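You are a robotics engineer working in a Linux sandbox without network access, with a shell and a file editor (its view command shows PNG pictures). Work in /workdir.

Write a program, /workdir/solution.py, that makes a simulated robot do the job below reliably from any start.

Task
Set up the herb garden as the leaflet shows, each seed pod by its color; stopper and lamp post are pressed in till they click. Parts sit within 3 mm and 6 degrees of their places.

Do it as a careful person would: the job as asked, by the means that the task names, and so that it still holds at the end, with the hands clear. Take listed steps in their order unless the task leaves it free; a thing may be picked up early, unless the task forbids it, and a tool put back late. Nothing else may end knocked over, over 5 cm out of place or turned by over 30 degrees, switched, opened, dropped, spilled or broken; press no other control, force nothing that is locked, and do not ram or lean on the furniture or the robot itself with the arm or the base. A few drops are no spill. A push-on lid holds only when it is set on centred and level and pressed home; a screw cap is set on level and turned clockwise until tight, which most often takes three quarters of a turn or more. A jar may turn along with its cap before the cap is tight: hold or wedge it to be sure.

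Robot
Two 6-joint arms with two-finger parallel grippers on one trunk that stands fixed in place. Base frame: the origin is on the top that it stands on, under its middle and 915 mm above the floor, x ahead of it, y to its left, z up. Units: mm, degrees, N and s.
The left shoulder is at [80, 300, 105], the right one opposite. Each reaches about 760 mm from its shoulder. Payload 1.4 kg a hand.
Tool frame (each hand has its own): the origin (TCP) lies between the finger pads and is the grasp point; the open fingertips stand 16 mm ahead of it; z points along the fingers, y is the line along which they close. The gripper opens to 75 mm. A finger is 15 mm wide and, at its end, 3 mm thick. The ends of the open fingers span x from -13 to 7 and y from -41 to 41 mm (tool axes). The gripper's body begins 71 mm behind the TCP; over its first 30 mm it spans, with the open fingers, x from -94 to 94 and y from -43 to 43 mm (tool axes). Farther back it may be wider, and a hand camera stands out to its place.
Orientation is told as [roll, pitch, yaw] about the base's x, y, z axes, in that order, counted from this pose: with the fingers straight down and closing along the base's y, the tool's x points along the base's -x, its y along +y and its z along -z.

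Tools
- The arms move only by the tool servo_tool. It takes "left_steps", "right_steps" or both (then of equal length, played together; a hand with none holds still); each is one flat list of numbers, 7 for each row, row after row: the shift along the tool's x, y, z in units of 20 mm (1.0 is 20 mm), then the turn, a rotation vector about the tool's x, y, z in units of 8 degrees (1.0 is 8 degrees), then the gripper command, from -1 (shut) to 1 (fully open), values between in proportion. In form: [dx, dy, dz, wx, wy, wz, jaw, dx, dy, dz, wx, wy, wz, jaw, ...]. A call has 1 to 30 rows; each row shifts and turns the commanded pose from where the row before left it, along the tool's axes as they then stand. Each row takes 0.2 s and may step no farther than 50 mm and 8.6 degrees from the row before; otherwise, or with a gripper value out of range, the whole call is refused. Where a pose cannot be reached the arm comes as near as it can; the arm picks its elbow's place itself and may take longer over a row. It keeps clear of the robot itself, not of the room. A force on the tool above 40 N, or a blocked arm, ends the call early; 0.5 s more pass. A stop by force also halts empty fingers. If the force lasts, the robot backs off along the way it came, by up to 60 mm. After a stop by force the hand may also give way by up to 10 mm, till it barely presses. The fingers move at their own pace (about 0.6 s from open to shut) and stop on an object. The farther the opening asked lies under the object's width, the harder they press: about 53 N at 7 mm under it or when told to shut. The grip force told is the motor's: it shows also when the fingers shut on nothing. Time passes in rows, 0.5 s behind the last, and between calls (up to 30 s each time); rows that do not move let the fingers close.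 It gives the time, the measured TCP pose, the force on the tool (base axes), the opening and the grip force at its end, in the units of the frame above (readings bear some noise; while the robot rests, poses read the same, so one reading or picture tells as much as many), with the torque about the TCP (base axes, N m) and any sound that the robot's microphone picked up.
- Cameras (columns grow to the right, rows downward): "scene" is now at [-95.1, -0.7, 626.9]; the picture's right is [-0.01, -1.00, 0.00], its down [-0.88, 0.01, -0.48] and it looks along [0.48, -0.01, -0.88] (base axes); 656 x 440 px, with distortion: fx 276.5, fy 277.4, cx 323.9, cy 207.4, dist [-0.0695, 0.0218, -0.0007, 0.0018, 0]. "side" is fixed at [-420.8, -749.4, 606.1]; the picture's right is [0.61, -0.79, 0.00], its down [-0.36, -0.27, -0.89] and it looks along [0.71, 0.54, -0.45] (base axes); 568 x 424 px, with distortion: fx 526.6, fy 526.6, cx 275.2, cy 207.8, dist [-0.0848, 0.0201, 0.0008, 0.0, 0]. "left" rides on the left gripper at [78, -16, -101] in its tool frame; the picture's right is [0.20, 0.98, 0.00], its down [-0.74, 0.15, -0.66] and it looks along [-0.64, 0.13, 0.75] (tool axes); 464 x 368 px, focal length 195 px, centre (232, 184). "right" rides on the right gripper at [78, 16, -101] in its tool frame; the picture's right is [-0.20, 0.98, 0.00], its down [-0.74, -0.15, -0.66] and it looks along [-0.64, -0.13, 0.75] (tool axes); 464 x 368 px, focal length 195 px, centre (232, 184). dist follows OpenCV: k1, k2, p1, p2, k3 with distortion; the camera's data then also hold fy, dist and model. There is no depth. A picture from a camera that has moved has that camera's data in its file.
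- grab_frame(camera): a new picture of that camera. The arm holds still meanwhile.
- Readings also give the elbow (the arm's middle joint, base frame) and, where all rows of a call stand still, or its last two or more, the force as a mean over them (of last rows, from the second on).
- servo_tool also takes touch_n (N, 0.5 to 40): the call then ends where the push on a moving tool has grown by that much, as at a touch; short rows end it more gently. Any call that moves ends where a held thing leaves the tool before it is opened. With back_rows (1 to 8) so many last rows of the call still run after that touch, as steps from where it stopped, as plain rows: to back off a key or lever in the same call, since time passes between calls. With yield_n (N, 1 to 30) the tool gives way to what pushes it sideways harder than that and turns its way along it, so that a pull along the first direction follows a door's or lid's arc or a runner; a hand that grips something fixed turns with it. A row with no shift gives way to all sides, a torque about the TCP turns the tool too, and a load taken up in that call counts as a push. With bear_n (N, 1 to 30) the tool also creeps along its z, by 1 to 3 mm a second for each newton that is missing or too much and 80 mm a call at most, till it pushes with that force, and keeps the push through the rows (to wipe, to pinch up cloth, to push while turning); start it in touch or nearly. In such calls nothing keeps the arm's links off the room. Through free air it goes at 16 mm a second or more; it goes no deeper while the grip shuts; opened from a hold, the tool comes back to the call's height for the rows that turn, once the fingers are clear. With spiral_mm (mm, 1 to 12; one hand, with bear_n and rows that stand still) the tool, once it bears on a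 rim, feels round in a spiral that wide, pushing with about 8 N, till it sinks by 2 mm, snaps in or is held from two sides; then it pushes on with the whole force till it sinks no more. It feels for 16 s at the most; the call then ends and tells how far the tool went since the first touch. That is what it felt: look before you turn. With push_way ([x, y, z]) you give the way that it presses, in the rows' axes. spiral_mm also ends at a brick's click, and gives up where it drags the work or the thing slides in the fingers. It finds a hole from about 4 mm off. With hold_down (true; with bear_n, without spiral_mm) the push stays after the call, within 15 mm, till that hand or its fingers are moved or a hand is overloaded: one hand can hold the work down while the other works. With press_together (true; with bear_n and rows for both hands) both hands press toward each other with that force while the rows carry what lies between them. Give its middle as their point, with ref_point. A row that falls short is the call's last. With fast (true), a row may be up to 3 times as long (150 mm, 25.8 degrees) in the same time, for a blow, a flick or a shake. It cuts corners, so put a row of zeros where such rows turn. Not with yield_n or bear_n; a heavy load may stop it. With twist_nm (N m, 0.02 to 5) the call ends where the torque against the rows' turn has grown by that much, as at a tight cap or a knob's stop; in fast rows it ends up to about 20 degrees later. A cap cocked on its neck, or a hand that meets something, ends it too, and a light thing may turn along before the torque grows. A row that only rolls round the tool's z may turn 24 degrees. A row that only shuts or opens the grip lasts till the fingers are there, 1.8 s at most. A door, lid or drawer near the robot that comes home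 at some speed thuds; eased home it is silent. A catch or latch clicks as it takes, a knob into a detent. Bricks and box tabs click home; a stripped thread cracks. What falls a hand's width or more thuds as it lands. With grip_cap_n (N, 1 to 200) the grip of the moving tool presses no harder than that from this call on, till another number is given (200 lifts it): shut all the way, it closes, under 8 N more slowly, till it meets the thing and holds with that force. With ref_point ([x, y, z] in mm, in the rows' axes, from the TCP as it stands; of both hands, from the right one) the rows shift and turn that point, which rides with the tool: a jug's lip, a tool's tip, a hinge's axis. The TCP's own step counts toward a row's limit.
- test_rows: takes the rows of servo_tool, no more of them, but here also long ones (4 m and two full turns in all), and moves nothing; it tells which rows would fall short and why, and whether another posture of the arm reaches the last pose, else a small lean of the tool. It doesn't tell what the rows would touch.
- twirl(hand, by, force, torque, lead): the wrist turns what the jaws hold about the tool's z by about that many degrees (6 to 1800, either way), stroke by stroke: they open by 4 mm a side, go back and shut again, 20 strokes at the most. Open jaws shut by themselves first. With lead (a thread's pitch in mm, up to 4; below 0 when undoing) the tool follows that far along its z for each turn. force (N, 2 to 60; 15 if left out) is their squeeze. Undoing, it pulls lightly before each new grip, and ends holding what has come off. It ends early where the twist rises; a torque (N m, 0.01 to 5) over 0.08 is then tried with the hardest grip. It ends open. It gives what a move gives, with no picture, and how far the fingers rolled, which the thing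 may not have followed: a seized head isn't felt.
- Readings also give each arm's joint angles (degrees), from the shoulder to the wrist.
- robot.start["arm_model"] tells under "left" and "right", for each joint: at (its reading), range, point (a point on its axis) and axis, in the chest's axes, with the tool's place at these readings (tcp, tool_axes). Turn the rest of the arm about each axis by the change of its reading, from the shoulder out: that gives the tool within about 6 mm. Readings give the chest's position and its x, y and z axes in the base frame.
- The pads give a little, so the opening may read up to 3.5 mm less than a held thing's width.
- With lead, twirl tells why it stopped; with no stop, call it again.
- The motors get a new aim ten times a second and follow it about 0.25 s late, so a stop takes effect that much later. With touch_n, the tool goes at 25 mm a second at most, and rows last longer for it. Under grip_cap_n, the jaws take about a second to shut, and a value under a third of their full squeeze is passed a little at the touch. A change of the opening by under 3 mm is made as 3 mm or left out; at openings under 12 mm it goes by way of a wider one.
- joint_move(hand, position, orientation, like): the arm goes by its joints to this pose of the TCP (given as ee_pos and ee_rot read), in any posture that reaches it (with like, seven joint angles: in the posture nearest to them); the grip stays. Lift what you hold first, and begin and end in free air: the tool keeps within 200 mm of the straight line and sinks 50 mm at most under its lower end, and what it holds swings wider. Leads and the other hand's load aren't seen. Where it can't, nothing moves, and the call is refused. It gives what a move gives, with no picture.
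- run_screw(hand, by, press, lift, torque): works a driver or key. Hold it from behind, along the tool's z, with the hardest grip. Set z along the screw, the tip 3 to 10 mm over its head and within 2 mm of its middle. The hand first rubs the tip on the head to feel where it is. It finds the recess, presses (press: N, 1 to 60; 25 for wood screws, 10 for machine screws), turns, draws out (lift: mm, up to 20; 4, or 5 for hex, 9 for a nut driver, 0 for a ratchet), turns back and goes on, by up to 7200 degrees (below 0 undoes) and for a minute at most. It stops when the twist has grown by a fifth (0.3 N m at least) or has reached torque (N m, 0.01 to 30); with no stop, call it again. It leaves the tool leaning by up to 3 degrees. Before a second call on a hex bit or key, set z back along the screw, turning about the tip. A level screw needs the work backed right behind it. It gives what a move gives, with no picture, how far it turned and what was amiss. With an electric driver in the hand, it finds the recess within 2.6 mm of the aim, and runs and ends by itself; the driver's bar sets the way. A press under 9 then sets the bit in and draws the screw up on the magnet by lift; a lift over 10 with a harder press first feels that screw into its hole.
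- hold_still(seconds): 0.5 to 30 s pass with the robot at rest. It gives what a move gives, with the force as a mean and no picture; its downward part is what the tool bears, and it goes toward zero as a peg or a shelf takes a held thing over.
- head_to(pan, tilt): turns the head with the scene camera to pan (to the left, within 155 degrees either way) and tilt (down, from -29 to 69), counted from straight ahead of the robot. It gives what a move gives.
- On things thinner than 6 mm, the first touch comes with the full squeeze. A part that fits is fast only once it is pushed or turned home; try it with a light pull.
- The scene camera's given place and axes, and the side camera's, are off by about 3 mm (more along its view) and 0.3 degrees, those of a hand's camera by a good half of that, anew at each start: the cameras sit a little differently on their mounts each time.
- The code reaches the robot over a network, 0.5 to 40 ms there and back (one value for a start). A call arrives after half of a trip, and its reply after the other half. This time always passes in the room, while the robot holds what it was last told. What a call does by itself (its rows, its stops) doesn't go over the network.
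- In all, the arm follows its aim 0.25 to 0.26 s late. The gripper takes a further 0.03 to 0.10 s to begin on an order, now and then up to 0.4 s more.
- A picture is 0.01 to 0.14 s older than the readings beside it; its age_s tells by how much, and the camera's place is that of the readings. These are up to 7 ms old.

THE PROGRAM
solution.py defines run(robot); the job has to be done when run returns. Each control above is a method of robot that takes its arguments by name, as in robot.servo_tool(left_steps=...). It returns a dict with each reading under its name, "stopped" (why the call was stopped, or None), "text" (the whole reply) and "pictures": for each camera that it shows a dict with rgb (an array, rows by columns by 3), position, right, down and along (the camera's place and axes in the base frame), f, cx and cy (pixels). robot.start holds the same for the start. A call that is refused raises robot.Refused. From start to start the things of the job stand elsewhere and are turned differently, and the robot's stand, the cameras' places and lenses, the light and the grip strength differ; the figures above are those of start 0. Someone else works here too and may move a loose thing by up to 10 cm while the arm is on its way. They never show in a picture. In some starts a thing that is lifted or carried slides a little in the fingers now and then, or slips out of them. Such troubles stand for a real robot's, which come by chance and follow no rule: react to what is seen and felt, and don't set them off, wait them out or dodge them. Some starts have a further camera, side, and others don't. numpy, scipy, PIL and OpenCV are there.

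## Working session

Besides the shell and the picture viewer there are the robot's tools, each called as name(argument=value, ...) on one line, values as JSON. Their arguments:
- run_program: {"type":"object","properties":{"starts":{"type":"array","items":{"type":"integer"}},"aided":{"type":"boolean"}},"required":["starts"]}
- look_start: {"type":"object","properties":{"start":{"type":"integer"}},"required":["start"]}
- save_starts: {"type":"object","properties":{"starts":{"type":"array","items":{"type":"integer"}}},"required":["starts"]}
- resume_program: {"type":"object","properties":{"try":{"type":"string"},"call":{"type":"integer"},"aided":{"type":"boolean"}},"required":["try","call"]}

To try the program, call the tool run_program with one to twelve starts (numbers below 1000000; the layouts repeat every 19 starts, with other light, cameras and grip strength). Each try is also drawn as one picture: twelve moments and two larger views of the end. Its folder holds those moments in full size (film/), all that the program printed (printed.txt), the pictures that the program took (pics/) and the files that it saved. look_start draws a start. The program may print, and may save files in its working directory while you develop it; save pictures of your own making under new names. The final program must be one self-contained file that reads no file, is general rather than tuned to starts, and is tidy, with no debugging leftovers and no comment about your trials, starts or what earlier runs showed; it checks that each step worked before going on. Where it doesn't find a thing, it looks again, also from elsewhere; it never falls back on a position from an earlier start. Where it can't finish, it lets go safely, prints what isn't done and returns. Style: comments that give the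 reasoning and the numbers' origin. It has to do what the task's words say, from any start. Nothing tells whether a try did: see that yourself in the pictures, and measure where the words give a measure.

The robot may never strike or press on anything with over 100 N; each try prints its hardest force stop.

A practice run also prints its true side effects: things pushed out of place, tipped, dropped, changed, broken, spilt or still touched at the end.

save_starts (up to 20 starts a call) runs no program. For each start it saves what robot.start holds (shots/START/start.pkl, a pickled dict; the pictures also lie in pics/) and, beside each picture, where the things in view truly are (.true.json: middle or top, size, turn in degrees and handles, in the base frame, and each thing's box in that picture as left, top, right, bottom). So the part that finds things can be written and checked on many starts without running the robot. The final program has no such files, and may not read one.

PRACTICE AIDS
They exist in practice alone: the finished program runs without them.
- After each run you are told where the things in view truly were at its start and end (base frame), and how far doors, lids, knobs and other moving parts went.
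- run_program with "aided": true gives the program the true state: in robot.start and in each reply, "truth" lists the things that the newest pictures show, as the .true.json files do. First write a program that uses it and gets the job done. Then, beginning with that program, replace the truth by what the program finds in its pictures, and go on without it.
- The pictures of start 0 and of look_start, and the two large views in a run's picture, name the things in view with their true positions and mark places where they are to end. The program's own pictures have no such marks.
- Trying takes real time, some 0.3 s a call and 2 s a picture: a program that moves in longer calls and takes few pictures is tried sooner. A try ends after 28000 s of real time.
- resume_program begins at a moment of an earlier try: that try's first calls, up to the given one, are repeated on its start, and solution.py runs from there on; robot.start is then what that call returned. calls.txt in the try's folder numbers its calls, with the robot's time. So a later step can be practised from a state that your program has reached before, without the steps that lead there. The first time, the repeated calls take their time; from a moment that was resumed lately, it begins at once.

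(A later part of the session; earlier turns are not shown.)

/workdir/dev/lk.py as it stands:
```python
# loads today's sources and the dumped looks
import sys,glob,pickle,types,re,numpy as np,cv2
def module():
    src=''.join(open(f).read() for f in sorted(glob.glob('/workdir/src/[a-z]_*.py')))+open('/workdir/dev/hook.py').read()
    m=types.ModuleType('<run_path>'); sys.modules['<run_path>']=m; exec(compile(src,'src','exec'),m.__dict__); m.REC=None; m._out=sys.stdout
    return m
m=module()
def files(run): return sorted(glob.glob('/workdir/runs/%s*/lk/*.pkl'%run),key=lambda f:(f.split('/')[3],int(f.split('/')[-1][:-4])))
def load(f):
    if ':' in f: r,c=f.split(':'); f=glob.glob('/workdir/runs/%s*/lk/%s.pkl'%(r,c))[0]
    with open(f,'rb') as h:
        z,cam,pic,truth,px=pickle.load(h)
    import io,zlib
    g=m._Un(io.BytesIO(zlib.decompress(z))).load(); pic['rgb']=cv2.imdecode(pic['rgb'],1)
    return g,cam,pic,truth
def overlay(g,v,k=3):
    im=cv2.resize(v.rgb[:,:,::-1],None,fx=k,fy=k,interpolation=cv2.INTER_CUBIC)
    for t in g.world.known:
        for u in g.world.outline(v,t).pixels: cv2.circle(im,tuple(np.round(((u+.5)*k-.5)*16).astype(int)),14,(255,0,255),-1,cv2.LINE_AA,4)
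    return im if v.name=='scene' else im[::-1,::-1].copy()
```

```bash
cd /workdir; cat src/d_world.py
```

```text
# ----------------------------------------------------------------- the world

def spreads(shift, height, tilt, yaw):
    return np.array([shift, shift, height, tilt, tilt, yaw], float)


SWAY = spreads(1.6, 1.6, .4, .4)  # the part of a hand's error that changes with the posture
SHOVE = spreads(8, 0, 0, 5)  # the tank slides at 2 or 3 N, so a part that meets it may push it so far


class Node:
    """A frame whose pose within its parent is estimated: a thing, a hand or a camera."""

    def __init__(self, name, slot, parent, local):
        self.name, self.slot, self.parent, self.local = name, slot, parent, local
        self.blocks = SHAPES.get(name, [])
        self.round = name.split()[-1] in ('pod', 'dome', 'stopper', 'dipstick')
        self.located = False
        self.home = None  # where it stood loose before it was lifted
        self.slack = None  # spreads and axes of a shift that may have happened unseen
        self.basis = np.eye(6)  # turns the node's six unknowns into a step of its pose

    def shift(self, step):
        self.local = self.local @ nudge(step)

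    @property
    def pose(self):
        return self.local if self.parent is None else self.parent.pose @ self.local

    @property
    def place(self):
        return self.pose[:3, 3]

    @property
    def lineage(self):
        return [self] + (self.parent.lineage if self.parent else [])

    @property
    def radius(self):
        return max(length(block.rim).max() for block in self.blocks)


class Joints(Node):
    """An arm's tool frame. Its six unknowns are the errors of the joints' readings."""

    def __init__(self, name, slot, parent, local):
        super().__init__(name, slot, parent, local)
        self.arm, self.errors, self.read = None, np.zeros(6), local

    def shift(self, step):
        self.errors = self.errors + step
        self.local, jacobian, _ = self.arm.forward(self.arm.joints + self.errors)
        self.basis = np.kron(np.eye(2), self.local[:3, :3].T) @ jacobian


class Estimate:
    """A Kalman filter over a tree of frames. Its state is a small step of each."""

    def __init__(self):
        self.nodes, self.covariance = [], np.zeros((0, 0))

    def add(self, name, parent=None, local=np.eye(4), spread=np.zeros(6), kind=Node):
        count = len(self.covariance)
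        self.nodes.append(kind(name, slice(count, count + 6), parent, local))
        self.covariance = np.pad(self.covariance, (0, 6))
        self.loosen(self.nodes[-1], spread)
        return self.nodes[-1]

    def loosen(self, node, spread, axes=np.eye(4)):
        """Admits that a node may have moved, along axes given in its own frame."""
        step = adjoint(axes) * spread
        self.covariance[node.slot, node.slot] += step @ step.T

    def fade(self, node, share):
        """Keeps only a share of what is known of a node's step from its parent."""
        node.local = nudge(share * six(node.local))
        self.covariance[node.slot] *= share
        self.covariance[:, node.slot] *= share

    def put(self, node, parent, local, spread):
        """Forgets a node's pose and begins anew."""
        self.fade(node, 0)
        node.parent, node.local, node.located = parent, local, True
        self.loosen(node, spread)

    def save(self):
        return self.covariance.copy(), [dict(vars(node)) for node in self.nodes]

    def restore(self, saved):
        self.covariance = saved[0].copy()
        for node, state in zip(self.nodes, saved[1]):
            vars(node).update(state)

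    def relative(self, node, other):
        """How the state moves a node against another, in the node's own axes."""
        rows, back = np.zeros((6, len(self.covariance))), inv(node.pose)
        for sign, chain in ((1, node.lineage), (-1, other.lineage if other else [])):
            for link in chain:
                rows[:, link.slot] += sign * adjoint(back @ link.pose) @ link.basis
        return rows

    def doubt(self, node, other):
        """The standard deviations of a node's pose against another."""
        rows = self.relative(node, other)
        return np.sqrt(np.diag(rows @ self.covariance @ rows.T).clip(0))

    def attach(self, node, parent):
        """From now on a node rides with another."""
        change = np.eye(len(self.covariance))
        change[node.slot] = self.relative(node, parent)
        self.covariance = change @ self.covariance @ change.T
        node.parent, node.local = parent, inv(parent.pose) @ node.pose if parent else node.pose

    def update(self, rows, noise, information, evidence):
        """Takes in evidence on rows @ state + noise, given in information form."""
        prior = rows @ self.covariance @ rows.T + noise
        gain = self.covariance @ rows.T @ inv(np.eye(len(rows)) + information @ prior)
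        step = gain @ evidence
        self.covariance -= gain @ information @ rows @ self.covariance
        self.covariance = (self.covariance + self.covariance.T) / 2
        for node in self.nodes:
            node.shift(step[node.slot])

    def constrain(self, node, other, mark, other_mark, spread):
        """Takes in that a frame marked on a node meets one marked on another, along its own axes."""
        information = np.diag(1 / np.square(spread))
        offset = six(inv(node.pose @ mark) @ other.pose @ other_mark)
        self.update(adjoint(inv(mark)) @ self.relative(node, other), np.zeros((6, 6)), information, information @ offset)


class World(Estimate):
    """Where the things, hands and cameras are, as far as the pictures have shown."""

    def __init__(self, start, arms):
        super().__init__()
        self.arms, self.random = arms, np.random.default_rng(0)
        self.told, self.cameras, self.hands, self.counter = {}, {}, {}, {}
        self.told['scene'] = self.add('told')
        # The cameras' errors are the ones that the robot's description gives.
        self.cameras['scene'] = self.add('camera', self.told['scene'], spread=spreads(2.5, 4, .3, .3))
        self.mounts = {}
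        for side, arm in arms.items():
            self.hands[side] = self.add('hand', self.add_joints(arm), spread=SWAY)
            self.mounts[side] = inv(arm.read) @ View(start['pictures'][side]).told
            self.cameras[side] = self.add('camera', self.hands[side], self.mounts[side], spreads(1.4, 2.2, .2, .2))
        self.things = [self.add(name) for name in [*SHAPES, *['dome'] * 4]]

    def add_joints(self, arm):
        """Adds an arm with its lasting errors, whose kinds and sizes were fitted to many pictures.

        It stands tipped back and sags at the shoulder. Each joint reads off by a constant,
        and a shift of the whole arm makes up for that where the TCP is straight ahead.
        """
        foot = frame(arm.pivots[0])
        stand = self.add('stand', None, foot @ frame(turn=(0, -1, 0)) @ inv(foot))
        joints = self.told[arm.side] = self.add('joints', stand, arm.pose, kind=Joints)
        joints.arm = arm
        joints.shift(np.array([0, .85, .15, 0, 0, 0]))
        ahead = hand_pose((400, arm.pivots[0, 1], 110), 0, 0)
        errors = np.zeros((len(self.covariance), 6))
        errors[joints.slot] = np.diag([.6, .3, .4, 2.8, 2, 3.2])
        errors[stand.slot][:3] = -arm.forward(arm.solve(ahead)[0])[1][:3] @ errors[joints.slot]
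        self.covariance += errors @ errors.T
        self.loosen(stand, spreads(2.5, 2, .35, .1), frame(ahead[:3, 3]))
        return joints

    def __getitem__(self, name):
        return next(thing for thing in self.things if thing.name == name)

    @property
    def known(self):
        return [thing for thing in self.things if thing.located]

    def riders(self, thing):
        """A thing and all that has been put into it."""
        return [other for other in self.known if thing in other.lineage]

    def follow_arms(self):
        """Takes over the arms' readings. A hand's error drifts as the arm travels."""
        for side, arm in self.arms.items():
            way = six(inv(self.told[side].read) @ arm.pose)
            self.told[side].read = arm.pose
            self.told[side].shift(0)
            share = np.exp(-(length(way[:3]) + 4 * length(way[3:])) / 400)
            self.fade(self.hands[side], share)
            self.loosen(self.hands[side], SWAY * np.sqrt(1 - share ** 2))

    def joints_for(self, side, poses):
        """The joint angles to be read when a hand truly has these poses, and the misses."""
        arm, told = self.arms[side], self.told[side]
        true, miss = arm.solve(inv(told.parent.pose) @ poses @ inv(self.hands[side].local), spare=-3)
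        read, further = arm.solve(arm.forward(true - told.errors)[0])
        return read, miss + further

    def hand_at(self, side, joints):
        """Where a hand truly is at these joint angles."""
        told = self.told[side]
        return told.parent.pose @ self.arms[side].forward(joints + told.errors)[0] @ self.hands[side].local

    def open(self, camera, picture):
        """Makes a view of a picture, and notes where its camera was."""
        view = View(picture)
        view.camera, view.name = self.cameras[camera], camera
        if camera == 'scene':
            self.told[camera].local = view.told
            self.loosen(view.camera, spreads(.2, .2, .03, .03))
        else:
            self.arms[camera].settle(view.told @ inv(self.mounts[camera]))
        self.follow_arms()
        bare = np.mgrid[0:450:15, -600:600:15, :1].reshape(3, -1).T.astype(float)
        for thing in self.known:
            bare = bare[thing.blocks[0].distance(at(inv(thing.pose), bare)) > 15]
        bare = at(inv(view.camera.pose), bare)
        bare = bare[in_sight(view, self.screens(view), bare)]
        if len(bare) > 60 or camera not in self.counter:
            self.counter[camera] = np.median(view.image[view.lookup(view.pixels(bare))], 0)
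        view.counter = self.counter[camera]
        return view

    def robot_hulls(self, side, joints=None):
        """Corners of the convex pieces of an arm, as it stands or at these joint angles."""
        arm = self.arms[side]
        joints = arm.joints if joints is None else joints
        hand, pivots = self.hand_at(side, joints), arm.forward(joints)[2]
        ball = unit(np.array([way for way in itertools.product((-1., 0, 1), repeat=3) if any(way)]))
        links = [np.vstack([pivots[a] + radius * ball, pivots[b] + radius * ball])
                 for a, b, radius in ((0, 2, 55), (2, 3, 45), (3, 5, 45))]
        return [at(hand, hull) for hull in hand_hulls(arm.width, side)] + links

    def screens(self, view, apart=None):
        """What may hide things in a view, as planes in the camera's frame."""
        eye, found = view.camera.pose, []
        for side in self.arms:
            for hull in self.robot_hulls(side):
                planes = ConvexHull(at(inv(eye), hull)).equations * (1, 1, 1, -1)
                planes[:, 3] += 2  # the hull's own edge must not be taken for a thing's
                if (planes[:, 3] < 0).any():  # else the camera is inside it
                    found.append((planes, 0))
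        for thing in self.known:
            pose = inv(eye) @ thing.pose
            for block in thing.blocks:
                if block.solid and thing is not apart:
                    normals = block.planes[:, :3] @ pose[:3, :3].T
                    found.append((np.c_[normals, block.planes[:, 3] + normals @ pose[:3, 3]], 1.5 + 2 * block.bevel))
        return found

    def outline(self, view, thing):
        return Outline(view, thing.blocks, inv(view.camera.pose) @ thing.pose, self.screens(view, thing))

    def observe(self, view):
        """Fits all things in a view: first the well known ones together, then the others singly."""
        tank = self['tank']
        loose = [thing for thing in self.known if thing.slack or self.doubt(thing, tank)[:2].max() > 3]
        settled = [thing for thing in self.known if thing not in loose]
        slacks = [(self.hands[view.name], 3 * SWAY, np.eye(4))] if view.name in self.hands else []
        self.weigh(view, settled, slacks + [(tank, SHOVE, np.eye(4))] * (tank in settled))
        for thing in sorted(loose, key=lambda thing: -thing.radius):
            self.weigh(view, [thing], [(thing, *thing.slack)] if thing.slack else [])

    def weigh(self, view, things, slacks):
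        """Fits things, and lets a node be farther off than thought if they then fit clearly better."""
        before = self.save()
        self.align(view, things)
        for node, spread, axes in slacks:
            score, fits, best = view.score(*things), dict(view.fits), self.save()
            if node in fits or not node.blocks:
                self.restore(before)
                self.loosen(node, spread, axes)
                if self.align(view, things) and view.score(*things) > score + .06:
                    note('      weigh', node.name, '%.2f -> %.2f' % (score, view.score(*things)))
                    continue
                self.restore(best)
                view.fits = fits

    def align(self, view, things, again=True):
        """Fits the outlines of things to a view's edges, learns from it and tells whether they fit."""
        outlines = {thing: self.outline(view, thing) for thing in things}
        outlines = {thing: line for thing, line in outlines.items() if line.weights.sum() > max(5, line.whole / 10)}
        if not outlines:
            return False
        poses = [inv(view.camera.pose) @ thing.pose for thing in outlines]
        lines = list(outlines.values())
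        # Each thing has seven unknowns: a step of its pose, and how far its edges seem
        # to lie outside it, as blur and glare make them do. A fit is never perfect, so
        # each view adds an error of its own, of about a tenth of a pixel.
        rows = np.vstack([np.pad(self.relative(thing, view.camera), ((0, 1), (0, 0))) for thing in outlines])
        noise = np.diag(np.concatenate([[*[.08 + .1 * pose[2, 3] / view.focal[0]] * 3, .1, .1, .1, .25]
                                        for pose in poses]) ** 2)
        prior = rows @ self.covariance @ rows.T + noise
        steps = self.guess(view, lines, prior)
        moved = max(length(line.motion @ step[:6]).mean() for line, step in zip(lines, steps))
        for width in (1.8, 1.2, .8):
            information, evidence = np.zeros_like(prior), np.zeros_like(steps)
            matches = []
            for line, pose, step in zip(lines, poses, steps):
                line.place(pose @ nudge(step[:6]))
                slope = np.c_[(line.normals[:, None] @ line.motion)[:, 0], np.ones(len(line.points))]
                places, strengths = view.crossings(line, round(2 * width) + 1)
                matches.append((slope, places + (slope[:, :6] @ step[:6])[:, None], strengths))
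            for _ in range(4):
                for i, (line, (slope, places, strengths)) in enumerate(zip(lines, matches)):
                    misses = places - (slope @ steps[i])[:, None]
                    pull = strengths / (1 + (misses / width) ** 2) ** 2
                    best = np.arange(len(pull)), pull.argmax(1)
                    weights = line.weights * pull[best]
                    # An edge is placed to 0.3 pixels, but a long one no better than 40 points.
                    weights *= min(1, 40 / max(weights.sum(), 1)) / .3 ** 2
                    information[7 * i:7 * i + 7, 7 * i:7 * i + 7] = slope.T @ (weights[:, None] * slope)
                    evidence[i] = slope.T @ (weights * places[best])
                steps = (prior @ np.linalg.solve(np.eye(len(prior)) + information @ prior, evidence.ravel())).reshape(-1, 7)
        fits = {thing: (np.average(view.edginess(line, line.pixels, 1), weights=line.weights), line.weights.sum())
                for thing, line in outlines.items()}
        view.fits.update(fits)
        if not view.confirms(*things):
            return False  # any few that seem to fit do so by chance
        trusted = np.repeat([score > FAINT for score, _ in fits.values()], 7)
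        covariance = self.covariance.copy()
        self.update(rows, noise, information * trusted, evidence.ravel() * trusted)
        if again and moved > 3:
            # What hides what has changed with so long a step: fit once more from here.
            self.covariance = covariance
            return self.align(view, things, again=False)
        return True

    def guess(self, view, lines, prior):
        """The steps that put outlines roughly on their edges, found by trying many."""
        sizes, ways = np.linalg.eigh(prior)
        root = ways * np.sqrt(sizes.clip(0))
        stride = 1 + sum(len(line.points) for line in lines) // 400
        motions = [line.motion @ root[7 * i:7 * i + 6] for i, line in enumerate(lines)]
        # Only the few ways that shift pixels noticeably need to be tried.
        flow = np.concatenate(motions).reshape(-1, len(root))
        shifts, ways = np.linalg.eigh(flow.T @ flow / len(flow) * 2)
        ways = ways[:, shifts > .4 ** 2][:, -6:]
        if not ways.size:
            return np.zeros((len(lines), 7))
        reach = np.sqrt(shifts[-ways.shape[1]:])
        tries = self.random.normal(size=(int(np.clip(150 * np.prod(reach.clip(1)), 150, 2500)), len(reach))) * 1.3
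        tries[0] = 0
        for blur in (3, 2, 1, 1):
            if blur == 1 or reach[-1] > blur:
                score = -(tries ** 2).sum(1) / 2
                total = sum(line.weights.sum() for line in lines)
                for line, motion in zip(lines, motions):
                    pixels = line.pixels + np.moveaxis(motion @ ways @ tries.T, -1, 0)
                    score += view.likeness(line, pixels, blur) @ line.weights * min(1, 30 / total)
                best = tries[np.argsort(-score)[:8]]
                jitter = self.random.normal(size=(30, *best.shape)) * np.minimum(.6 * blur / reach, .5)
                tries = np.vstack([best, *(best + jitter)])
        return (root @ ways @ best[0]).reshape(-1, 7)

    def support(self, places):
        """The height at which a loose thing stands at each of these places."""
        heights = np.zeros(len(places))
        for name, height in (('mat', TRAY_TOP), ('board', TRAY_TOP)):
            tray = self[name]
            if tray.located:
                heights[tray.blocks[0].distance(at(inv(tray.pose), np.c_[places[:, :2], 3 + 0 * heights])) < 0] = height
        return heights

    def search(self, view, thing, centre, reach):
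        """The likeliest upright pose of a thing within reach of a place, and its score."""
        back = inv(view.camera.pose)
        blocks = thing.blocks + [block.moved(at(inv(thing.pose), rider.place))
                                 for rider in self.riders(thing) if rider is not thing for block in rider.blocks]
        yaw, swing = (yaw_of(thing.pose), 40) if thing.located else (0, 90)
        scale = length(at(back, centre)) / view.focal[0]  # mm a pixel
        coarse = int(np.clip(thing.radius / scale / 10, 1, 5))
        step = 1.6 * coarse * scale
        turn = 0 if thing.round else min(np.degrees(step / thing.radius), 12)
        grid = np.arange(-reach, reach, step)
        tries = np.array(list(itertools.product(grid, grid, np.arange(-swing, swing, turn) if turn else [0])))
        tries = tries[length(tries[:, :2]) < reach] + (*centre[:2], yaw)
        jitter = np.array([step, step, turn]) / 2
        others = [other for other in self.known if thing not in other.lineage and other.name not in BESIDE
                  and other.parent not in self.hands.values()]
        for blur in (coarse, (coarse + 1) // 2, 1, 1):
            feet = np.c_[tries[:, :2], self.support(tries) * (thing.name not in ('mat', 'board'))]
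            keep = (feet[:, 0] > 100) & (feet[:, 0] < BACK + 20) & view.shows(at(back, feet))
            for other in others:
                keep &= other.blocks[0].distance(at(inv(other.pose), feet) * (1, 1, 0) + (0, 0, other.blocks[0].top)) > 6
            tries, feet = tries[keep], feet[keep]
            if not len(tries):
                return None, 0
            # An outline changes slowly with the pose, so tries that lie near share one.
            scores = np.zeros(len(tries))
            _, groups = np.unique(np.round(tries / (.25 * scale * view.focal[0], .25 * scale * view.focal[0], 20)), axis=0, return_inverse=True)
            for group in range(groups.max() + 1):
                chosen = np.flatnonzero(groups == group)
                middle = back @ flat(*feet[chosen].mean(0), tries[chosen, 2].mean())
                line = Outline(view, blocks, middle)
                line.keep(slice(None, None, 1 + len(line.points) // (60 if blur > 1 else 150)))
                line.place(middle)
                spin = np.exp(1j * np.radians(tries[chosen, 2:])) * (line.points[:, 0] + 1j * line.points[:, 1])
                points = at(back, np.stack(np.broadcast_arrays(spin.real, spin.imag, line.points[:, 2]), -1) + feet[chosen, None])
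                scores[chosen] = view.likeness(line, view.pixels(points), blur) * view.shows(points) @ line.weights / line.weights.sum()
            order = np.argsort(-scores)[:25]
            found = flat(*feet[order[0]], tries[order[0], 2]), scores[order[0]]
            tries = np.vstack([tries[order], *(tries[order] + self.random.normal(size=(25, len(order), 3)) * jitter)])
            jitter = jitter / 2
        return found


FAINT, CLEAR = .25, .35
BESIDE = ('mat', 'board')
```

```bash
cd /workdir; cat src/a_geometry.py src/b_shapes.py src/c_view.py
```

```text
"""Sets up the herb garden: pump, deck, dipstick, stopper, pods, domes, post, hood.

The arms' readings are millimetres and degrees off, and the fits are about a
millimetre, so the cameras do the measuring. Every thing is a few simple blocks
whose outlines are fitted to the edges in the pictures. One Kalman filter keeps
the poses of all things, hands and cameras, so that a held part is known relative
to its seat. Each part is then looked at, gripped, lined up over its seat, lowered
by feel, let go and looked at again.

Units are mm, degrees and N. Poses are 4 x 4 matrices. A thing's own frame has its
origin in the middle of its foot, x toward its back, y to its left and z up.
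"""
import functools
import itertools
from typing import NamedTuple

import cv2
import numpy as np
from scipy.spatial import ConvexHull
from scipy.spatial.transform import Rotation

UP = np.array([0., 0., 1.])
HAND_DOWN = np.diag([-1., 1., -1., 1.])  # the tool's axes at roll = pitch = yaw = 0
SIGN, OTHER = {'left': 1, 'right': -1}, {'left': 'right', 'right': 'left'}
inv = np.linalg.inv


# ------------------------------------------------------------------ geometry

def length(v):
    return np.linalg.norm(v, axis=-1)


def unit(v):
    return v / np.maximum(length(v), 1e-9)[..., None]


def frame(place=(0, 0, 0), turn=(0, 0, 0)):
    """The pose at a place, turned by a rotation vector."""
    pose = np.eye(4)
    pose[:3, :3] = cv2.Rodrigues(np.radians(np.array(turn, float)))[0]
    pose[:3, 3] = place
    return pose


def flat(x=0, y=0, z=0, yaw=0):
    return frame((x, y, z), (0, 0, yaw))


def from_axes(place, axes):
    """The pose with these three axes, which may be rounded."""
    u, _, vt = np.linalg.svd(np.transpose(axes))
    pose = frame(place)
    pose[:3, :3] = u @ vt
    return pose


def six(pose):
    """Place and rotation vector of a pose, or of each of a stack of poses."""
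    turn = Rotation.from_matrix(pose[..., :3, :3]).as_rotvec(degrees=True)
    return np.concatenate([pose[..., :3, 3], turn], -1)


def nudge(step):
    """The inverse of six()."""
    return frame(step[:3], step[3:])


def at(pose, points):
    """Points of a frame, told in the frame that its pose is given in."""
    points = np.asarray(points, float)
    moved = points @ np.swapaxes(pose[..., :3, :3], -1, -2)
    return moved + (pose[..., None, :3, 3] if points.ndim > 1 else pose[..., :3, 3])


def skew(v):
    return np.array([[0, -v[2], v[1]], [v[2], 0, -v[0]], [-v[1], v[0], 0]])


def adjoint(pose):
    """Turns a small step of a frame into the same motion told in the outer frame."""
    turn = pose[:3, :3]
    return np.block([[turn, np.radians(skew(pose[:3, 3]) @ turn)], [0 * turn, turn]])


def yaw_of(pose):
    return np.degrees(np.arctan2(pose[1, 0], pose[0, 0]))


def tilt_of(pose):
    return np.degrees(np.arccos(np.clip(pose[2, 2], -1, 1)))


def wrap(angle, period=360):
    return (angle + period / 2) % period - period / 2


def raised(pose, height):
    return flat(z=height) @ pose


def hand_pose(place, yaw, lean):
    """A hand that heads along yaw, its fingers leaning forward from straight down."""
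    return flat(*place, yaw) @ frame(turn=(0, -lean, 0)) @ HAND_DOWN


# -------------------------------------------------------------------- shapes

class Block:
    """An upright block with rounded corners, or a hole of that shape.

    half: half its size along x and y. edges: which outlines show in pictures, of
    t(op), b(ottom) and s(ides); a capital adds those within the silhouette. taper: how
    much narrower its foot is. tone: its colour. shade: 1 if it is always lighter than
    what lies beside it, -1 if darker.
    """

    def __init__(self, half, heights, middle=(0, 0), radius=0, bevel=0, taper=0, edges='tbs',
                 hole=False, solid=True, tone=None, shade=0):
        self.half, self.middle = np.array(half, float), np.array([*middle, 0.])
        self.bottom, self.top = heights
        self.radius, self.bevel, self.taper, self.edges = radius, bevel, taper, edges
        self.hole, self.solid, self.tone, self.shade = hole, solid and not hole, tone, shade
        self.core = np.array([*self.half - radius, 0])
        self.slope = taper / (self.top - self.bottom)
        self.spacing = np.clip(self.half.sum() / 14, 2, 8)
        # Points and outward normals round the block: a side and a corner at a time.
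        points, normals = [], []
        for quarter, corner in enumerate(self.core * [(1, 1, 0), (-1, 1, 0), (-1, -1, 0), (1, -1, 0)]):
            out, along = flat(yaw=90 * quarter)[:3, :2].T
            for share in self.shares(2 * abs(self.core @ along)):
                points.append(corner + radius * out - along * share * 2 * abs(self.core @ along))
                normals.append(out)
            for share in self.shares(radius * np.pi / 2):
                normals.append(flat(yaw=90 * (quarter + share))[:3, 0])
                points.append(corner + radius * normals[-1])
        self.rim, self.normals = np.array(points) + self.middle, np.array(normals)
        # Bounding planes (normal, offset), to tell what the block hides.
        around = np.array([flat(yaw=yaw)[:3, 0] for yaw in np.arange(0, 360, 22.5 if radius > 4 else 90)])
        offsets = around @ self.middle + abs(around) @ self.core + radius - self.slope * self.top
        self.planes = np.vstack([np.c_[around - self.slope * UP, offsets],
                                 [*UP, self.top], [*-UP, -self.bottom]])

    def shares(self, span):
        count = int(span / self.spacing + .5)
        return (np.arange(count) + .5) / max(count, 1)

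    def outline(self, eye):
        """Points of the edges that face an eye: place, direction, outward normal, shade."""
        found = [(np.zeros((0, 3)),) * 3 + (np.zeros(0),)]
        side = unit(self.normals - self.slope * UP) * (-1 if self.hole else 1)
        along = np.cross(UP, self.normals)
        for key, height, cap, inset in (('t', self.top, UP, 0), ('b', self.bottom, -UP, self.taper)):
            if key in self.edges.lower():
                points = self.rim - inset * self.normals + height * UP
                sight = unit(eye - points)
                cap_shows, side_shows = sight @ cap > 0, (sight * side).sum(1) > 0
                crease = cap_shows & side_shows
                out = unit(np.cross(along, sight))
                out *= np.sign((out * (cap + side)).sum(1))[:, None]
                # A bevel draws the outline in from the sharp corner.
                points = points + self.bevel * (np.where(crease[:, None], unit(cap + side), out) - cap - side)
                keep = cap_shows | side_shows if key.upper() in self.edges else cap_shows != side_shows
                found.append((points[keep], along[keep], out[keep], np.where(crease, 0, self.shade)[keep]))
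        shares = self.shares(self.top - self.bottom)[:, None] if 's' in self.edges.lower() else []
        for hand in (1, -1) if len(shares) else ():
            # The upright line at which the line of sight grazes the block.
            head = self.middle + self.top * UP
            out = unit(np.cross(UP, eye - head)) * hand
            for _ in range(3):
                corner = head + np.sign(out) * self.core
                sight = (eye - corner) * [1, 1, 0]
                cosine = (self.radius + self.slope * (eye - corner)[2]) / max(length(sight), 1e-6)
                out = unit(cosine * unit(sight) + hand * np.sqrt(max(0, 1 - cosine ** 2)) * np.cross(UP, unit(sight)))
            if abs(cosine) < 1:
                down = (self.bottom - self.top) * UP - self.taper * out
                found.append((corner + self.radius * out + shares * down, unit(down) + 0 * shares,
                              out + 0 * shares, np.full(len(shares), self.shade)))
        beside = (eye - self.middle) * [1, 1, 0]
        if 'S' in self.edges and (abs(beside[:2]) > self.half + .2 * length(beside)).all():
            corner = self.middle + np.sign(beside) * (self.core + .7 * self.radius) + self.top * UP
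            found.append((corner + shares * (self.bottom - self.top) * UP, UP + 0 * shares,
                          unit(np.cross(UP, beside)) + 0 * shares, np.zeros(len(shares))))
        return [np.concatenate(column) for column in zip(*found)]

    def moved(self, shift):
        return Block(self.half, (self.bottom + shift[2], self.top + shift[2]), (self.middle + shift)[:2], self.radius,
                     self.bevel, self.taper, self.edges, self.hole, self.solid, self.tone, self.shade)

    def holds(self, other):
        return self.distance(other.middle + UP * (other.bottom + other.top) / 2) < 0

    def distance(self, points):
        """How far points lie outside the block (below zero: inside)."""
        past = abs(points - self.middle) - self.core
        aside = length(np.maximum(past[..., :2], 0)) + np.minimum(past[..., :2].max(-1), 0) - self.radius
        above = np.maximum(points[..., 2] - self.top, self.bottom - points[..., 2])
        return np.hypot(np.maximum(aside, 0), np.maximum(above, 0)) + np.minimum(np.maximum(aside, above), 0)


def disc(radius, heights, middle=(0, 0), **look):
    return Block((radius, radius), heights, middle, radius, **look)


def behind(planes, eye, points, depth):
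    """Which points an eye sees only through more than this depth of a convex body."""
    rays = points - eye
    rate = rays @ planes[:, :3].T
    cross = (planes[:, 3] - planes[:, :3] @ eye) / np.where(abs(rate) < 1e-9, 1e-9, rate)
    enter = np.where(rate < 0, cross, 0).max(1).clip(0)
    leave = np.where(rate >= 0, cross, 1).min(1).clip(max=1)
    return (leave - enter) * length(rays) > depth


# The kit's sizes were measured by fitting these outlines to close-up pictures from
# many sides. The leaflet gives the order of the steps and each pod's hole.
BACK = 440  # the leaflet and the kitchen's other things stand behind this x
TRAY_TOP = 9  # of the mat and the board that the parts are laid out on
TANK_FLOOR, TANK_TOP, CRADLE_X, SOCKET_X = 8, 76, 30, 82.3
DECK_TOP, POD_RING, POD_FLOOR, POD_TOP, POST_TOP = 5, 33.2, 40, 47, 190
SLEEVE_X = 104.8
POD_HOLES = {'green': (-30, 70), 'red': (-30, 0), 'yellow': (-30, -70),
             'purple': (26, 45), 'blue': (26, -45)}
STOPPER_HOLE, DIPSTICK_HOLE = (44, 88), (44, -88)
STANDS = {'dipstick': (78, 40), 'post': (78.2, 110.2)}  # sleeves on the mat that hold these upright

SHAPES = {
    'tank': [
        Block((69.5, 115), (0, TANK_TOP), radius=4, bevel=1, edges='ts', solid=False, tone='white'),
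        Block((66.6, 112.1), (TANK_FLOOR, TANK_TOP), bevel=1, edges='t', hole=True),
        Block((19.8, 24), (TANK_FLOOR, 13.2), (CRADLE_X, 0), edges='tb', solid=False, shade=-1),
        Block((16.7, 20.9), (TANK_FLOOR, 13.2), (CRADLE_X, 0), edges='tb', hole=True),
        Block((11.8, 17.1), (0, 75.4), (SOCKET_X, 0), edges='ts', solid=False),
        Block((7.5, 12.5), (20, 75.4), (SOCKET_X, 0), edges='T', hole=True, shade=1),
        *(Block((1.5, 115), (0, TANK_TOP), (x, 0), edges='') for x in (68, -68)),
        *(Block((69.5, 1.5), (0, TANK_TOP), (0, y), edges='') for y in (113.5, -113.5))],
    'mat': [
        Block((110, 140), (0, 8.3), radius=15, edges='tb', solid=False, tone='mat'),
        disc(10.9, (TRAY_TOP, 27.2), STANDS['dipstick']),
        Block((12.5, 17.4), (TRAY_TOP, 33.5), STANDS['post'])],
    'board': [Block((135, 150), (0, 7.2), radius=15, edges='tb', solid=False, tone='wood')],
    'pump': [
        Block((16.7, 19.7), (0, 33.6), radius=2.6, bevel=2.6, tone='black', shade=-1),
        disc(5, (33.6, 46), bevel=1.8, tone='blue')],
    'deck': [
        Block((65, 110), (0, DECK_TOP), edges='tb', tone='slate'),
        *(disc(15.3, (0, DECK_TOP), place, edges='Tb', hole=True, tone='slate') for place in POD_HOLES.values()),
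        disc(10.7, (0, DECK_TOP), STOPPER_HOLE, edges='tb', hole=True),
        disc(5.3, (0, DECK_TOP), DIPSTICK_HOLE, edges='tb', hole=True),
        Block((24.1, 4.4), (DECK_TOP, 23), (25.7, 0), radius=1.5, bevel=1.5, edges='ts')],
    'dipstick': [
        disc(8, (50, 66), bevel=1, tone='orange'),
        disc(4.3, (0, 50), bevel=1.5, edges='bs', tone='white')],
    'stopper': [
        disc(13, (6.3, 10), bevel=.3, edges='tb', tone='teal'),
        disc(7.9, (10, 23), bevel=1, edges='ts'),
        disc(8.9, (0, 6.3), bevel=1, edges='bs')],
    'post': [Block((7, 12), (0, POST_TOP), radius=1, bevel=1, edges='tbS')],
    'hood': [
        Block((37.6, 100), (0, 11), (37.6, 0), radius=20, bevel=1.6, edges='tb', tone='white'),
        Block((40.5, 15), (11, 26.3), (52.2, 0), radius=1.5, bevel=1.5, edges='ts'),
        Block((12, 17.3), (0, 34), (SLEEVE_X, 0))],
    'dome': [
        disc(15, (0, 28.3), bevel=10, edges='t', tone='glass'),
        disc(15, (0, 18), edges='bs', tone='glass')],
    **{colour + ' pod': [
        disc(19.1, (POD_RING, 46.6), bevel=.3, tone=colour),
        disc(15.4, (POD_FLOOR, 44.8), edges='T', hole=True),
        disc(14.1, (0, POD_RING), bevel=.5, taper=2, edges='bs', tone='black', shade=-1)]
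       for colour in POD_HOLES}}


def hand_hulls(opening, side):
    """Corners of the two fingers, the gripper's body and its camera, in the tool frame.

    The finger's wedge was measured in pictures of one hand taken by the other.
    """
    finger = np.array([(7, 0, 16), (-3, 0, 16), (7, 3, 16), (-3, 3, 16), (7, 0, -70), (7, 26, -62),
                       (7, 26, -70), (-98, 0, -47), (-98, 0, -65), (-98, 26, -55)]) + (0, opening / 2, 0)
    body = np.array(list(itertools.product((-98, 7), (-48, 48), (-62, -170))))
    camera = np.array(list(itertools.product((7, 100), (-25, 25), (-88, -125))))
    return [finger, finger * (1, -1, 1), body, camera + (0, -16 if side == 'left' else 16, 0)]


# ------------------------------------------------------------------ pictures

# Colours in View.image's channels, less the counter's colour, which takes out the
# exposure and the colour cast. They are medians over pictures under many lights.
TONES = {'white': (0, -.09, -.14), 'black': (-1.2, -.05, -.12), 'slate': (-.6, -.06, -.12),
         'steel': (-.2, -.02, -.1), 'glass': (-.2, -.02, -.1), 'mat': (-.3, -.19, -.03),
         'wood': (-.32, .22, .32), 'teal': (-.63, -.73, -.49), 'orange': (-.36, .35, .38),
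         'green': (-.76, -.5, .13), 'red': (-.95, .87, .36), 'yellow': (-.33, .12, .65),
         'purple': (-.74, .33, -.33), 'blue': (-.7, -.36, -.51)}


def blurred(image, sigma):
    return cv2.GaussianBlur(image, (0, 0), sigma)


class View:
    """A picture, prepared for finding edges and colours. Points are in the camera's frame."""

    def __init__(self, picture):
        self.told = from_axes(picture['position'], [picture['right'], picture['down'], picture['along']])
        self.focal = np.array([picture['f'], picture.get('fy', picture['f'])])
        self.centre = np.array([picture['cx'], picture['cy']]) - .5
        self.dist = picture.get('dist')
        self.rgb = picture['rgb']
        self.size = np.array(self.rgb.shape[1::-1])
        # Logarithms make an edge equally strong in sun and shade. The three channels
        # are lightness, red against green, and yellow against blue.
        logs = np.log(blurred(self.rgb.astype(np.float32), .6) + 25)
        self.image = logs @ np.array([[.3, 1, .4], [.5, -1, .4], [.2, 0, -.8]], np.float32)
        self.counter = None  # the counter's colour, once it has been read off
        self.maps = {}
        self.fits = {}  # for each fitted thing: how clearly its edges show, and how many points

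    def score(self, *things):
        """By how much things fit better than by chance, which favours short outlines."""
        fits = np.array([self.fits[thing] for thing in things if thing in self.fits]).reshape(-1, 2)
        count = max(fits[:, 1].sum(), 1)
        return fits.prod(1).sum() / count - .2 - .7 / np.sqrt(count)

    def confirms(self, *things):
        return self.score(*things) > 0

    def pixels(self, points):
        x, y = (points[..., i] / np.maximum(points[..., 2], 1) for i in (0, 1))
        if self.dist is not None:
            k1, k2, p1, p2, _ = self.dist
            r2 = np.minimum(x * x + y * y, 4)
            gain = 1 + k1 * r2 + k2 * r2 * r2
            x, y = (x * gain + 2 * p1 * x * y + p2 * (r2 + 2 * x * x),
                    y * gain + 2 * p2 * x * y + p1 * (r2 + 2 * y * y))
        return np.stack([x, y], -1) * self.focal + self.centre

    def shows(self, points):
        pixels = self.pixels(points)
        return ((pixels > 4) & (pixels < self.size - 5)).all(-1) & (points[..., 2] > 20)

    def lookup(self, pixels):
        """Row and column of the nearest pixels, to index a map with."""
        index = np.clip(pixels + .5, 0, self.size - 1).astype(int)
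        return index[..., 1], index[..., 0]

    def edge_map(self, blur):
        """How clearly an edge faces each of eight ways at each pixel; 0 on speckle."""
        if blur not in self.maps:
            image = blurred(self.image, blur / 2)
            dx, dy = (cv2.Sobel(image, -1, *way) * max(1, blur / 2) / 8 for way in ((1, 0), (0, 1)))
            rise = np.array([length(dx * np.cos(a) + dy * np.sin(a)) for a in np.arange(8) * np.pi / 8], np.float32)
            rise -= np.roll(rise, 4, 0)
            self.maps[blur] = np.array([blurred(layer / (abs(layer) + .04), blur * .7) for layer in rise])
        return self.maps[blur]

    def tone_map(self, tone):
        """How well each pixel has a colour, from 0 to 1. Strong colours vary more."""
        if tone not in self.maps:
            mean = np.array(TONES[tone])
            spread = np.array([.35, 0, 0]) + np.array([0, 1, 1]) * (.07 + .25 * length(mean[1:]))
            self.maps[tone] = np.exp(-length((self.image - self.counter - mean) / spread) ** 2 / 2)
        return self.maps[tone]

    def edginess(self, outline, pixels, blur):
        """How clearly an edge runs along an outline at each of these pixels."""
        way = np.round(np.arctan2(outline.normals[:, 1], outline.normals[:, 0]) * 8 / np.pi).astype(int) % 8
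        return self.edge_map(blur)[(way, *self.lookup(pixels))]

    def likeness(self, outline, pixels, blur):
        """How much the picture looks like an outline at these pixels, in edges and colour."""
        score = self.edginess(outline, pixels, blur)
        for tone in set(outline.tones) - {''}:
            own = outline.tones == tone
            step = (1 + blur) * outline.normals[own]
            inside, outside = (self.tone_map(tone)[self.lookup(pixels[..., own, :] + way * step)] for way in (-1, 1))
            score[..., own] = score[..., own] * (.4 + .6 * inside) + .5 * (inside - outside) + .3 * (inside - .5)
        return score

    def crossings(self, outline, reach):
        """Offsets and strengths of the edges that cross the normals of an outline."""
        offsets = np.arange(-reach - 1, reach + 1.01, .5)
        normals, profile = outline.normals[:, None], 0
        for aside in (-1.2, 0, 1.2):
            grid = outline.pixels[:, None] + offsets[:, None] * normals + aside * normals[..., ::-1] * (1, -1)
            profile += cv2.remap(self.image, grid.astype(np.float32), None, cv2.INTER_CUBIC,
                                 borderMode=cv2.BORDER_REPLICATE) / 3
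        change = profile[:, 2:] - profile[:, :-2]
        rise = length(change) * (change[..., 0] * outline.shades[:, None] <= 0)
        before, here, after = rise[:, :-2], rise[:, 1:-1], rise[:, 2:]
        peak = (here > before) & (here >= after) & (here > .015)
        # A parabola through three samples places the peak between them.
        places = offsets[2:-2] + (before - after) / 4 / np.where(peak, before - 2 * here + after, -1)
        return places, np.where(peak, here / (here + .05), 0)


class Outline:
    """The edges of a shape that a camera can see, at a pose in the camera's frame."""

    def __init__(self, view, blocks, pose, screens=()):
        eye = inv(pose)[:3, 3]
        columns = []
        for block in blocks:
            points, along, out, shades = block.outline(eye)
            keep = np.ones(len(points), bool)
            for other in blocks:
                if other.solid and other is not block and not (block.hole and other.holds(block)):
                    keep &= ~behind(other.planes, eye, points, 1.5 + 2 * other.bevel)
            extra = np.full(len(points), block.spacing), np.full(len(points), block.tone or '', 'U8')
            columns.append([column[keep] for column in (points, along, out, shades, *extra)])
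        self.view = view
        self.points, self.along, self.out, self.shades, self.spacings, self.tones = map(np.concatenate, zip(*columns))
        self.place(pose)
        self.whole = self.weights.sum()
        if screens:
            self.keep(in_sight(view, screens, at(pose, self.points)))
            self.place(pose)

    def keep(self, chosen):
        for name in ('points', 'along', 'out', 'shades', 'spacings', 'tones'):
            setattr(self, name, getattr(self, name)[chosen])

    def place(self, pose):
        """Projects the points, and notes how their pixels move with a step of the pose."""
        seen = at(pose, self.points)
        self.pixels = self.view.pixels(seen)
        shift = np.stack([(self.view.pixels(seen + .1 * axis) - self.pixels) / .1 for axis in pose[:3, :3].T], -1)
        self.motion = np.concatenate([shift, np.radians(np.cross(self.points[:, None], shift))], -1)
        along, out = ((shift @ way[..., None])[..., 0] for way in (self.along, self.out))
        across = unit(along)[:, ::-1] * (1, -1)
        self.normals = across * np.sign((across * out).sum(1))[:, None]
        # Points less than 3 pixels apart tell much the same, so they share one weight.
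        self.weights = np.minimum(length(along) * self.spacings / 3, 1)


def in_sight(view, screens, points):
    """Which points are in the picture and not hidden. A screen is (planes, depth)."""
    clear = view.shows(points)
    for planes, depth in screens:
        clear[clear] = ~behind(planes, np.zeros(3), points[clear], depth)
    return clear
```

```bash
cd /workdir; cat build.py; cat dev/hook.py; cat dev/sum.py; cat dev/t45.py; cat dev/crop.py
```

```text
#!/usr/bin/env python
# build.py [final] [stop=N] [resume=RUN:CALL]
import sys,glob,re
opt=dict(a.split('=') if '=' in a else (a,1) for a in sys.argv[1:])
s=''.join(open(f).read() for f in sorted(glob.glob('/workdir/src/[a-z]_*.py')))
if 'final' in opt:
    s=''.join(l for l in s.splitlines(True) if not re.match(r'\s*(note|checkpoint|self\.show)\(',l))
else:
    res=None
    if 'resume' in opt:
        r,c=opt['resume'].split(':');res=glob.glob('/workdir/runs/%s*'%r)[0]+'/state_%s.pkl'%c
    s+=open('/workdir/dev/hook.py').read()+'STOP=%s\nRESUME=%r\n'%(opt.get('stop'),res)
    if 'exp' in opt: s+=open('/workdir/dev/%s.py'%opt['exp']).read()
open('/workdir/solution.py','w').write(s);compile(s,'solution.py','exec');print(len(s.splitlines()),'lines')


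# ---- development hook (not part of the final program)
import io as _io, zlib as _zl, pickle as _pickle, time as _time, os as _os, traceback as _tb
np.set_printoptions(precision=1, suppress=True, linewidth=170)
_out = None
def note(*a):
    print(*a, file=_out, flush=True)
class _Pk(_pickle.Pickler):
    def persistent_id(s, o):
        if o is REC: return 'robot'
        if isinstance(o, type) and o.__name__ in globals() and globals()[o.__name__] is o and o.__module__ == Gardener.__module__: return 'c:' + o.__name__
        if isinstance(o, Node) and 0: return None
        if type(o) is list and len(o) and type(o[0]) is Block: return 's:' + next(k for k, v in SHAPES.items() if v is o)
    def reducer_override(s, o):
        if type(o).__module__ == Gardener.__module__ and type(o).__name__ in ('Gardener', 'Arm', 'World', 'Node', 'Joints', 'Thing'):
            return object.__new__, (type(o),), o.__dict__
        return NotImplemented
class _Un(_pickle.Unpickler):
    def persistent_load(s, p): return REC if p == 'robot' else globals()[p[2:]] if p[0] == 'c' else SHAPES[p[2:]]
def checkpoint(g, tag=None):
    n = BASE + REC.n
    try:
        with open('state_%d.pkl' % n, 'wb') as f: _Pk(f).dump(g)
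    except Exception as e: note('no checkpoint', e)
    note('## call', n, 't %.0f' % (_time.time() - T0))
    if STOP is not None and len(g.done) >= STOP: raise SystemExit
class _Rec:
    def __init__(s, robot):
        s.r = robot; s.start = robot.start; s.Refused = robot.Refused; s.n = 0; s.truth = None
    def __getattr__(s, name):
        def call(**k):
            s.n += 1
            r = getattr(s.r, name)(**k); s.last = r
            if name == 'grab_frame': s.truth = r.get('truth'); s.tn = s.n
            extra = [l for l in r['text'].split('\n') if not l.startswith(('t:', 'left_', 'right_', 'chest', 'head pan', 'left joints', 'right joints')) and l]
            if extra and name != 'grab_frame': note('      text:', ' | '.join(extra)[:400])
            return r
        return call
_look = Gardener.look
def _seen(g, camera, *a, **k):
    n = BASE + REC.n + 1; _os.makedirs('lk', exist_ok=True)
    b = _io.BytesIO(); _Pk(b).dump(g)
    v = _look(g, camera, *a, **k)
    p = dict(REC.last['pictures'][camera]); p['rgb'] = cv2.imencode('.jpg', p['rgb'], [cv2.IMWRITE_JPEG_QUALITY, 96, cv2.IMWRITE_JPEG_SAMPLING_FACTOR, cv2.IMWRITE_JPEG_SAMPLING_FACTOR_444])[1]
    px = np.vstack([np.zeros((0, 2))] + [g.world.outline(v, t).pixels for t in g.world.known]).astype(np.float32)
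    with open('lk/%d.pkl' % n, 'wb') as f: _pickle.dump((_zl.compress(b.getvalue(), 3), camera, p, REC.truth, px), f)
    REC.view = v
    note('   look %d %s' % (n, camera), ' '.join('%s %.2f' % (t.name.split()[0], s) for t, (s, w) in v.fits.items() if s < .25 and w > 25 or t.parent in g.world.hands.values()), '| all %.2f' % (sum(s * w for s, w in v.fits.values()) / max(1, sum(w for s, w in v.fits.values()))))
    return v
Gardener.look = _seen
_run = run
def run(robot):
    global _out, REC, T0, BASE
    _out = open('out.txt', 'w'); REC = _Rec(robot); T0 = _time.time(); c = _time.process_time(); BASE = 0
    try:
        if RESUME:
            BASE = int(RESUME.split('_')[-1][:-4]); g = _Un(open(RESUME, 'rb')).load()
            globals().get('FIX', id)(g)
            work(g)
        else: _run(REC)
    except SystemExit: pass
    except Exception: note(_tb.format_exc()); print(_tb.format_exc()[-400:])
    finally: print('calls', REC.n, 'real %.0f cpu %.0f' % (_time.time() - T0, _time.process_time() - c))

def _show(e, tag):
    extra = ''
    if REC.truth and REC.n == REC.tn:
        t = [x for x in REC.truth if e.part.name.split()[-1] in x['name']]
        t = min(t, key=lambda x: length(np.array(x['centre']) - e.part.place), default=None)
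        if t: extra = 'TRUE %s z%d t%d y%d' % (t['centre'][:2], t['foot_top_z'][0], t['tilt'], t['yaw'] + 90)
    if tag in ('released', 'UNSEEN'): extra += ' sc%.2f' % REC.view.score(e.part)
    note('  ', tag, e.offset, e.arm.force, extra)
Errand.show = _show
import sys,glob,re
# one line a start: events that are not routine
for d in sorted(glob.glob('/workdir/runs/%s*'%sys.argv[1]),key=lambda d:(d[:17],int(d.split('start')[1]))):
    part='';ev=[];tries=0;last=''
    for l in open(d+'/out.txt'):
        w=l.split()
        if not w: continue
        if w[0]=='==':
            if tries>1: ev.append('%s x%d'%(part,tries))
            part=w[1] if w[1]!='dome' else 'dome-'+w[2];tries=0
        elif w[0]=='seen': tries+=1
        elif w[0]=='!!': ev.append('%s!%s'%(part,' '.join(w[2:])[:28]))
        elif w[0]=='UNSEEN': ev.append(part+' UNSEEN')
        elif w[0]=='rocked': ev.append(part+' rock')
        elif w[0]=='spot' and part: ev.append('%s spot-%s'%(part,w[1]))
        elif w[0]=='text:' and 'snap' not in l: ev.append(part+' "'+' '.join(w[1:])[:60]+'"')
        elif w[0]=='Traceback': ev.append('CRASH')
        elif w[0]=='weigh' and float(w[-3])<.05: ev.append('%s w-%s'%(part,w[1]))
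        elif w[0]=='released': last=' '.join(w)
    if tries>1: ev.append('%s x%d'%(part,tries))
    out=[]
    for e in ev:
        if out and out[-1][0]==e: out[-1][1]+=1
        else: out.append([e,1])
    print(d.split('/')[-1],'last:',part,'|','; '.join(e+('*%d'%n if n>1 else '') for e,n in out)[:700])
from lk import *
for d in sorted(glob.glob('/workdir/runs/%s*'%sys.argv[1])):
    run=d.split('/')[-1]; last={}; tags={}; part=''
    for l in open(d+'/out.txt'):
        w=l.split()
        if w and w[0]=='==': part=w[1][:4]+w[2][:3]
        if w and w[0]=='look': n=int(w[1]); tags[n]=part
        elif w and w[0] in('hover','seen','IN','BLOCKED','seated','released'): tags[n]+=':'+w[0]
    out=[]
    for f in files(run):
        if f.split('/')[3]!=run: continue
        z,cam,pic,truth,px=pickle.load(open(f,'rb')); n=int(f.split('/')[-1][:-4]); ev=[]
        deck=[x for x in truth if 'deck' in x['name']]
        for x in truth:
            if 'pod' in x['name'] and 'deck' not in x['name'] and x['centre'][2]==61 and deck:
                k=x['name'][:5]; y=x['yaw']-deck[0]['yaw']
                if k in last and abs(y-last[k])>2.5: ev.append(int(y-last[k]))
                last[k]=y
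        if ev: out.append('%d %s %s'%(n,tags.get(n),str(ev).replace(' ','')))
    print(run,' | '.join(out)[:420])
import sys,cv2,glob,os,pickle,numpy as np
sys.path[:0]=['/workdir']
from sheet import sheet
# crop.py RUN cols width x0,y0,x1,y1(in 0..1) calls...
if os.path.exists('/workdir/v/a.png'): os.remove('/workdir/v/a.png')
b=[float(v) for v in sys.argv[4].split(',')];ims=[];L=[];run=sys.argv[1]
for c in sys.argv[5:]:
    if ':' in c: run,c=c.split(':')
    d='/workdir/runs/'+run; d=d if os.path.isdir(d) else glob.glob(d+'*')[0]
    c=min((int(f[:-4]) for f in os.listdir(d+'/lk')),key=lambda n:abs(n-int(c)-.1));L.append(str(c))
    z,cam,p,truth,px=pickle.load(open('%s/lk/%d.pkl'%(d,c),'rb'))
    im=cv2.resize(cv2.imdecode(p['rgb'],1)[:,:,::-1],None,fx=4,fy=4,interpolation=cv2.INTER_CUBIC)
    for u in px: cv2.circle(im,tuple(np.round(((u+.5)*4-.5)*16).astype(int)),16,(255,0,255),-1,cv2.LINE_AA,4)
    if cam!='scene': im=im[::-1,::-1]
    H,W=im.shape[:2];ims.append(im[int(b[1]*H):int(b[3]*H),int(b[0]*W):int(b[2]*W)].copy())
sheet(ims,'/workdir/v/a.png',int(sys.argv[2]),int(sys.argv[3]),L)
```

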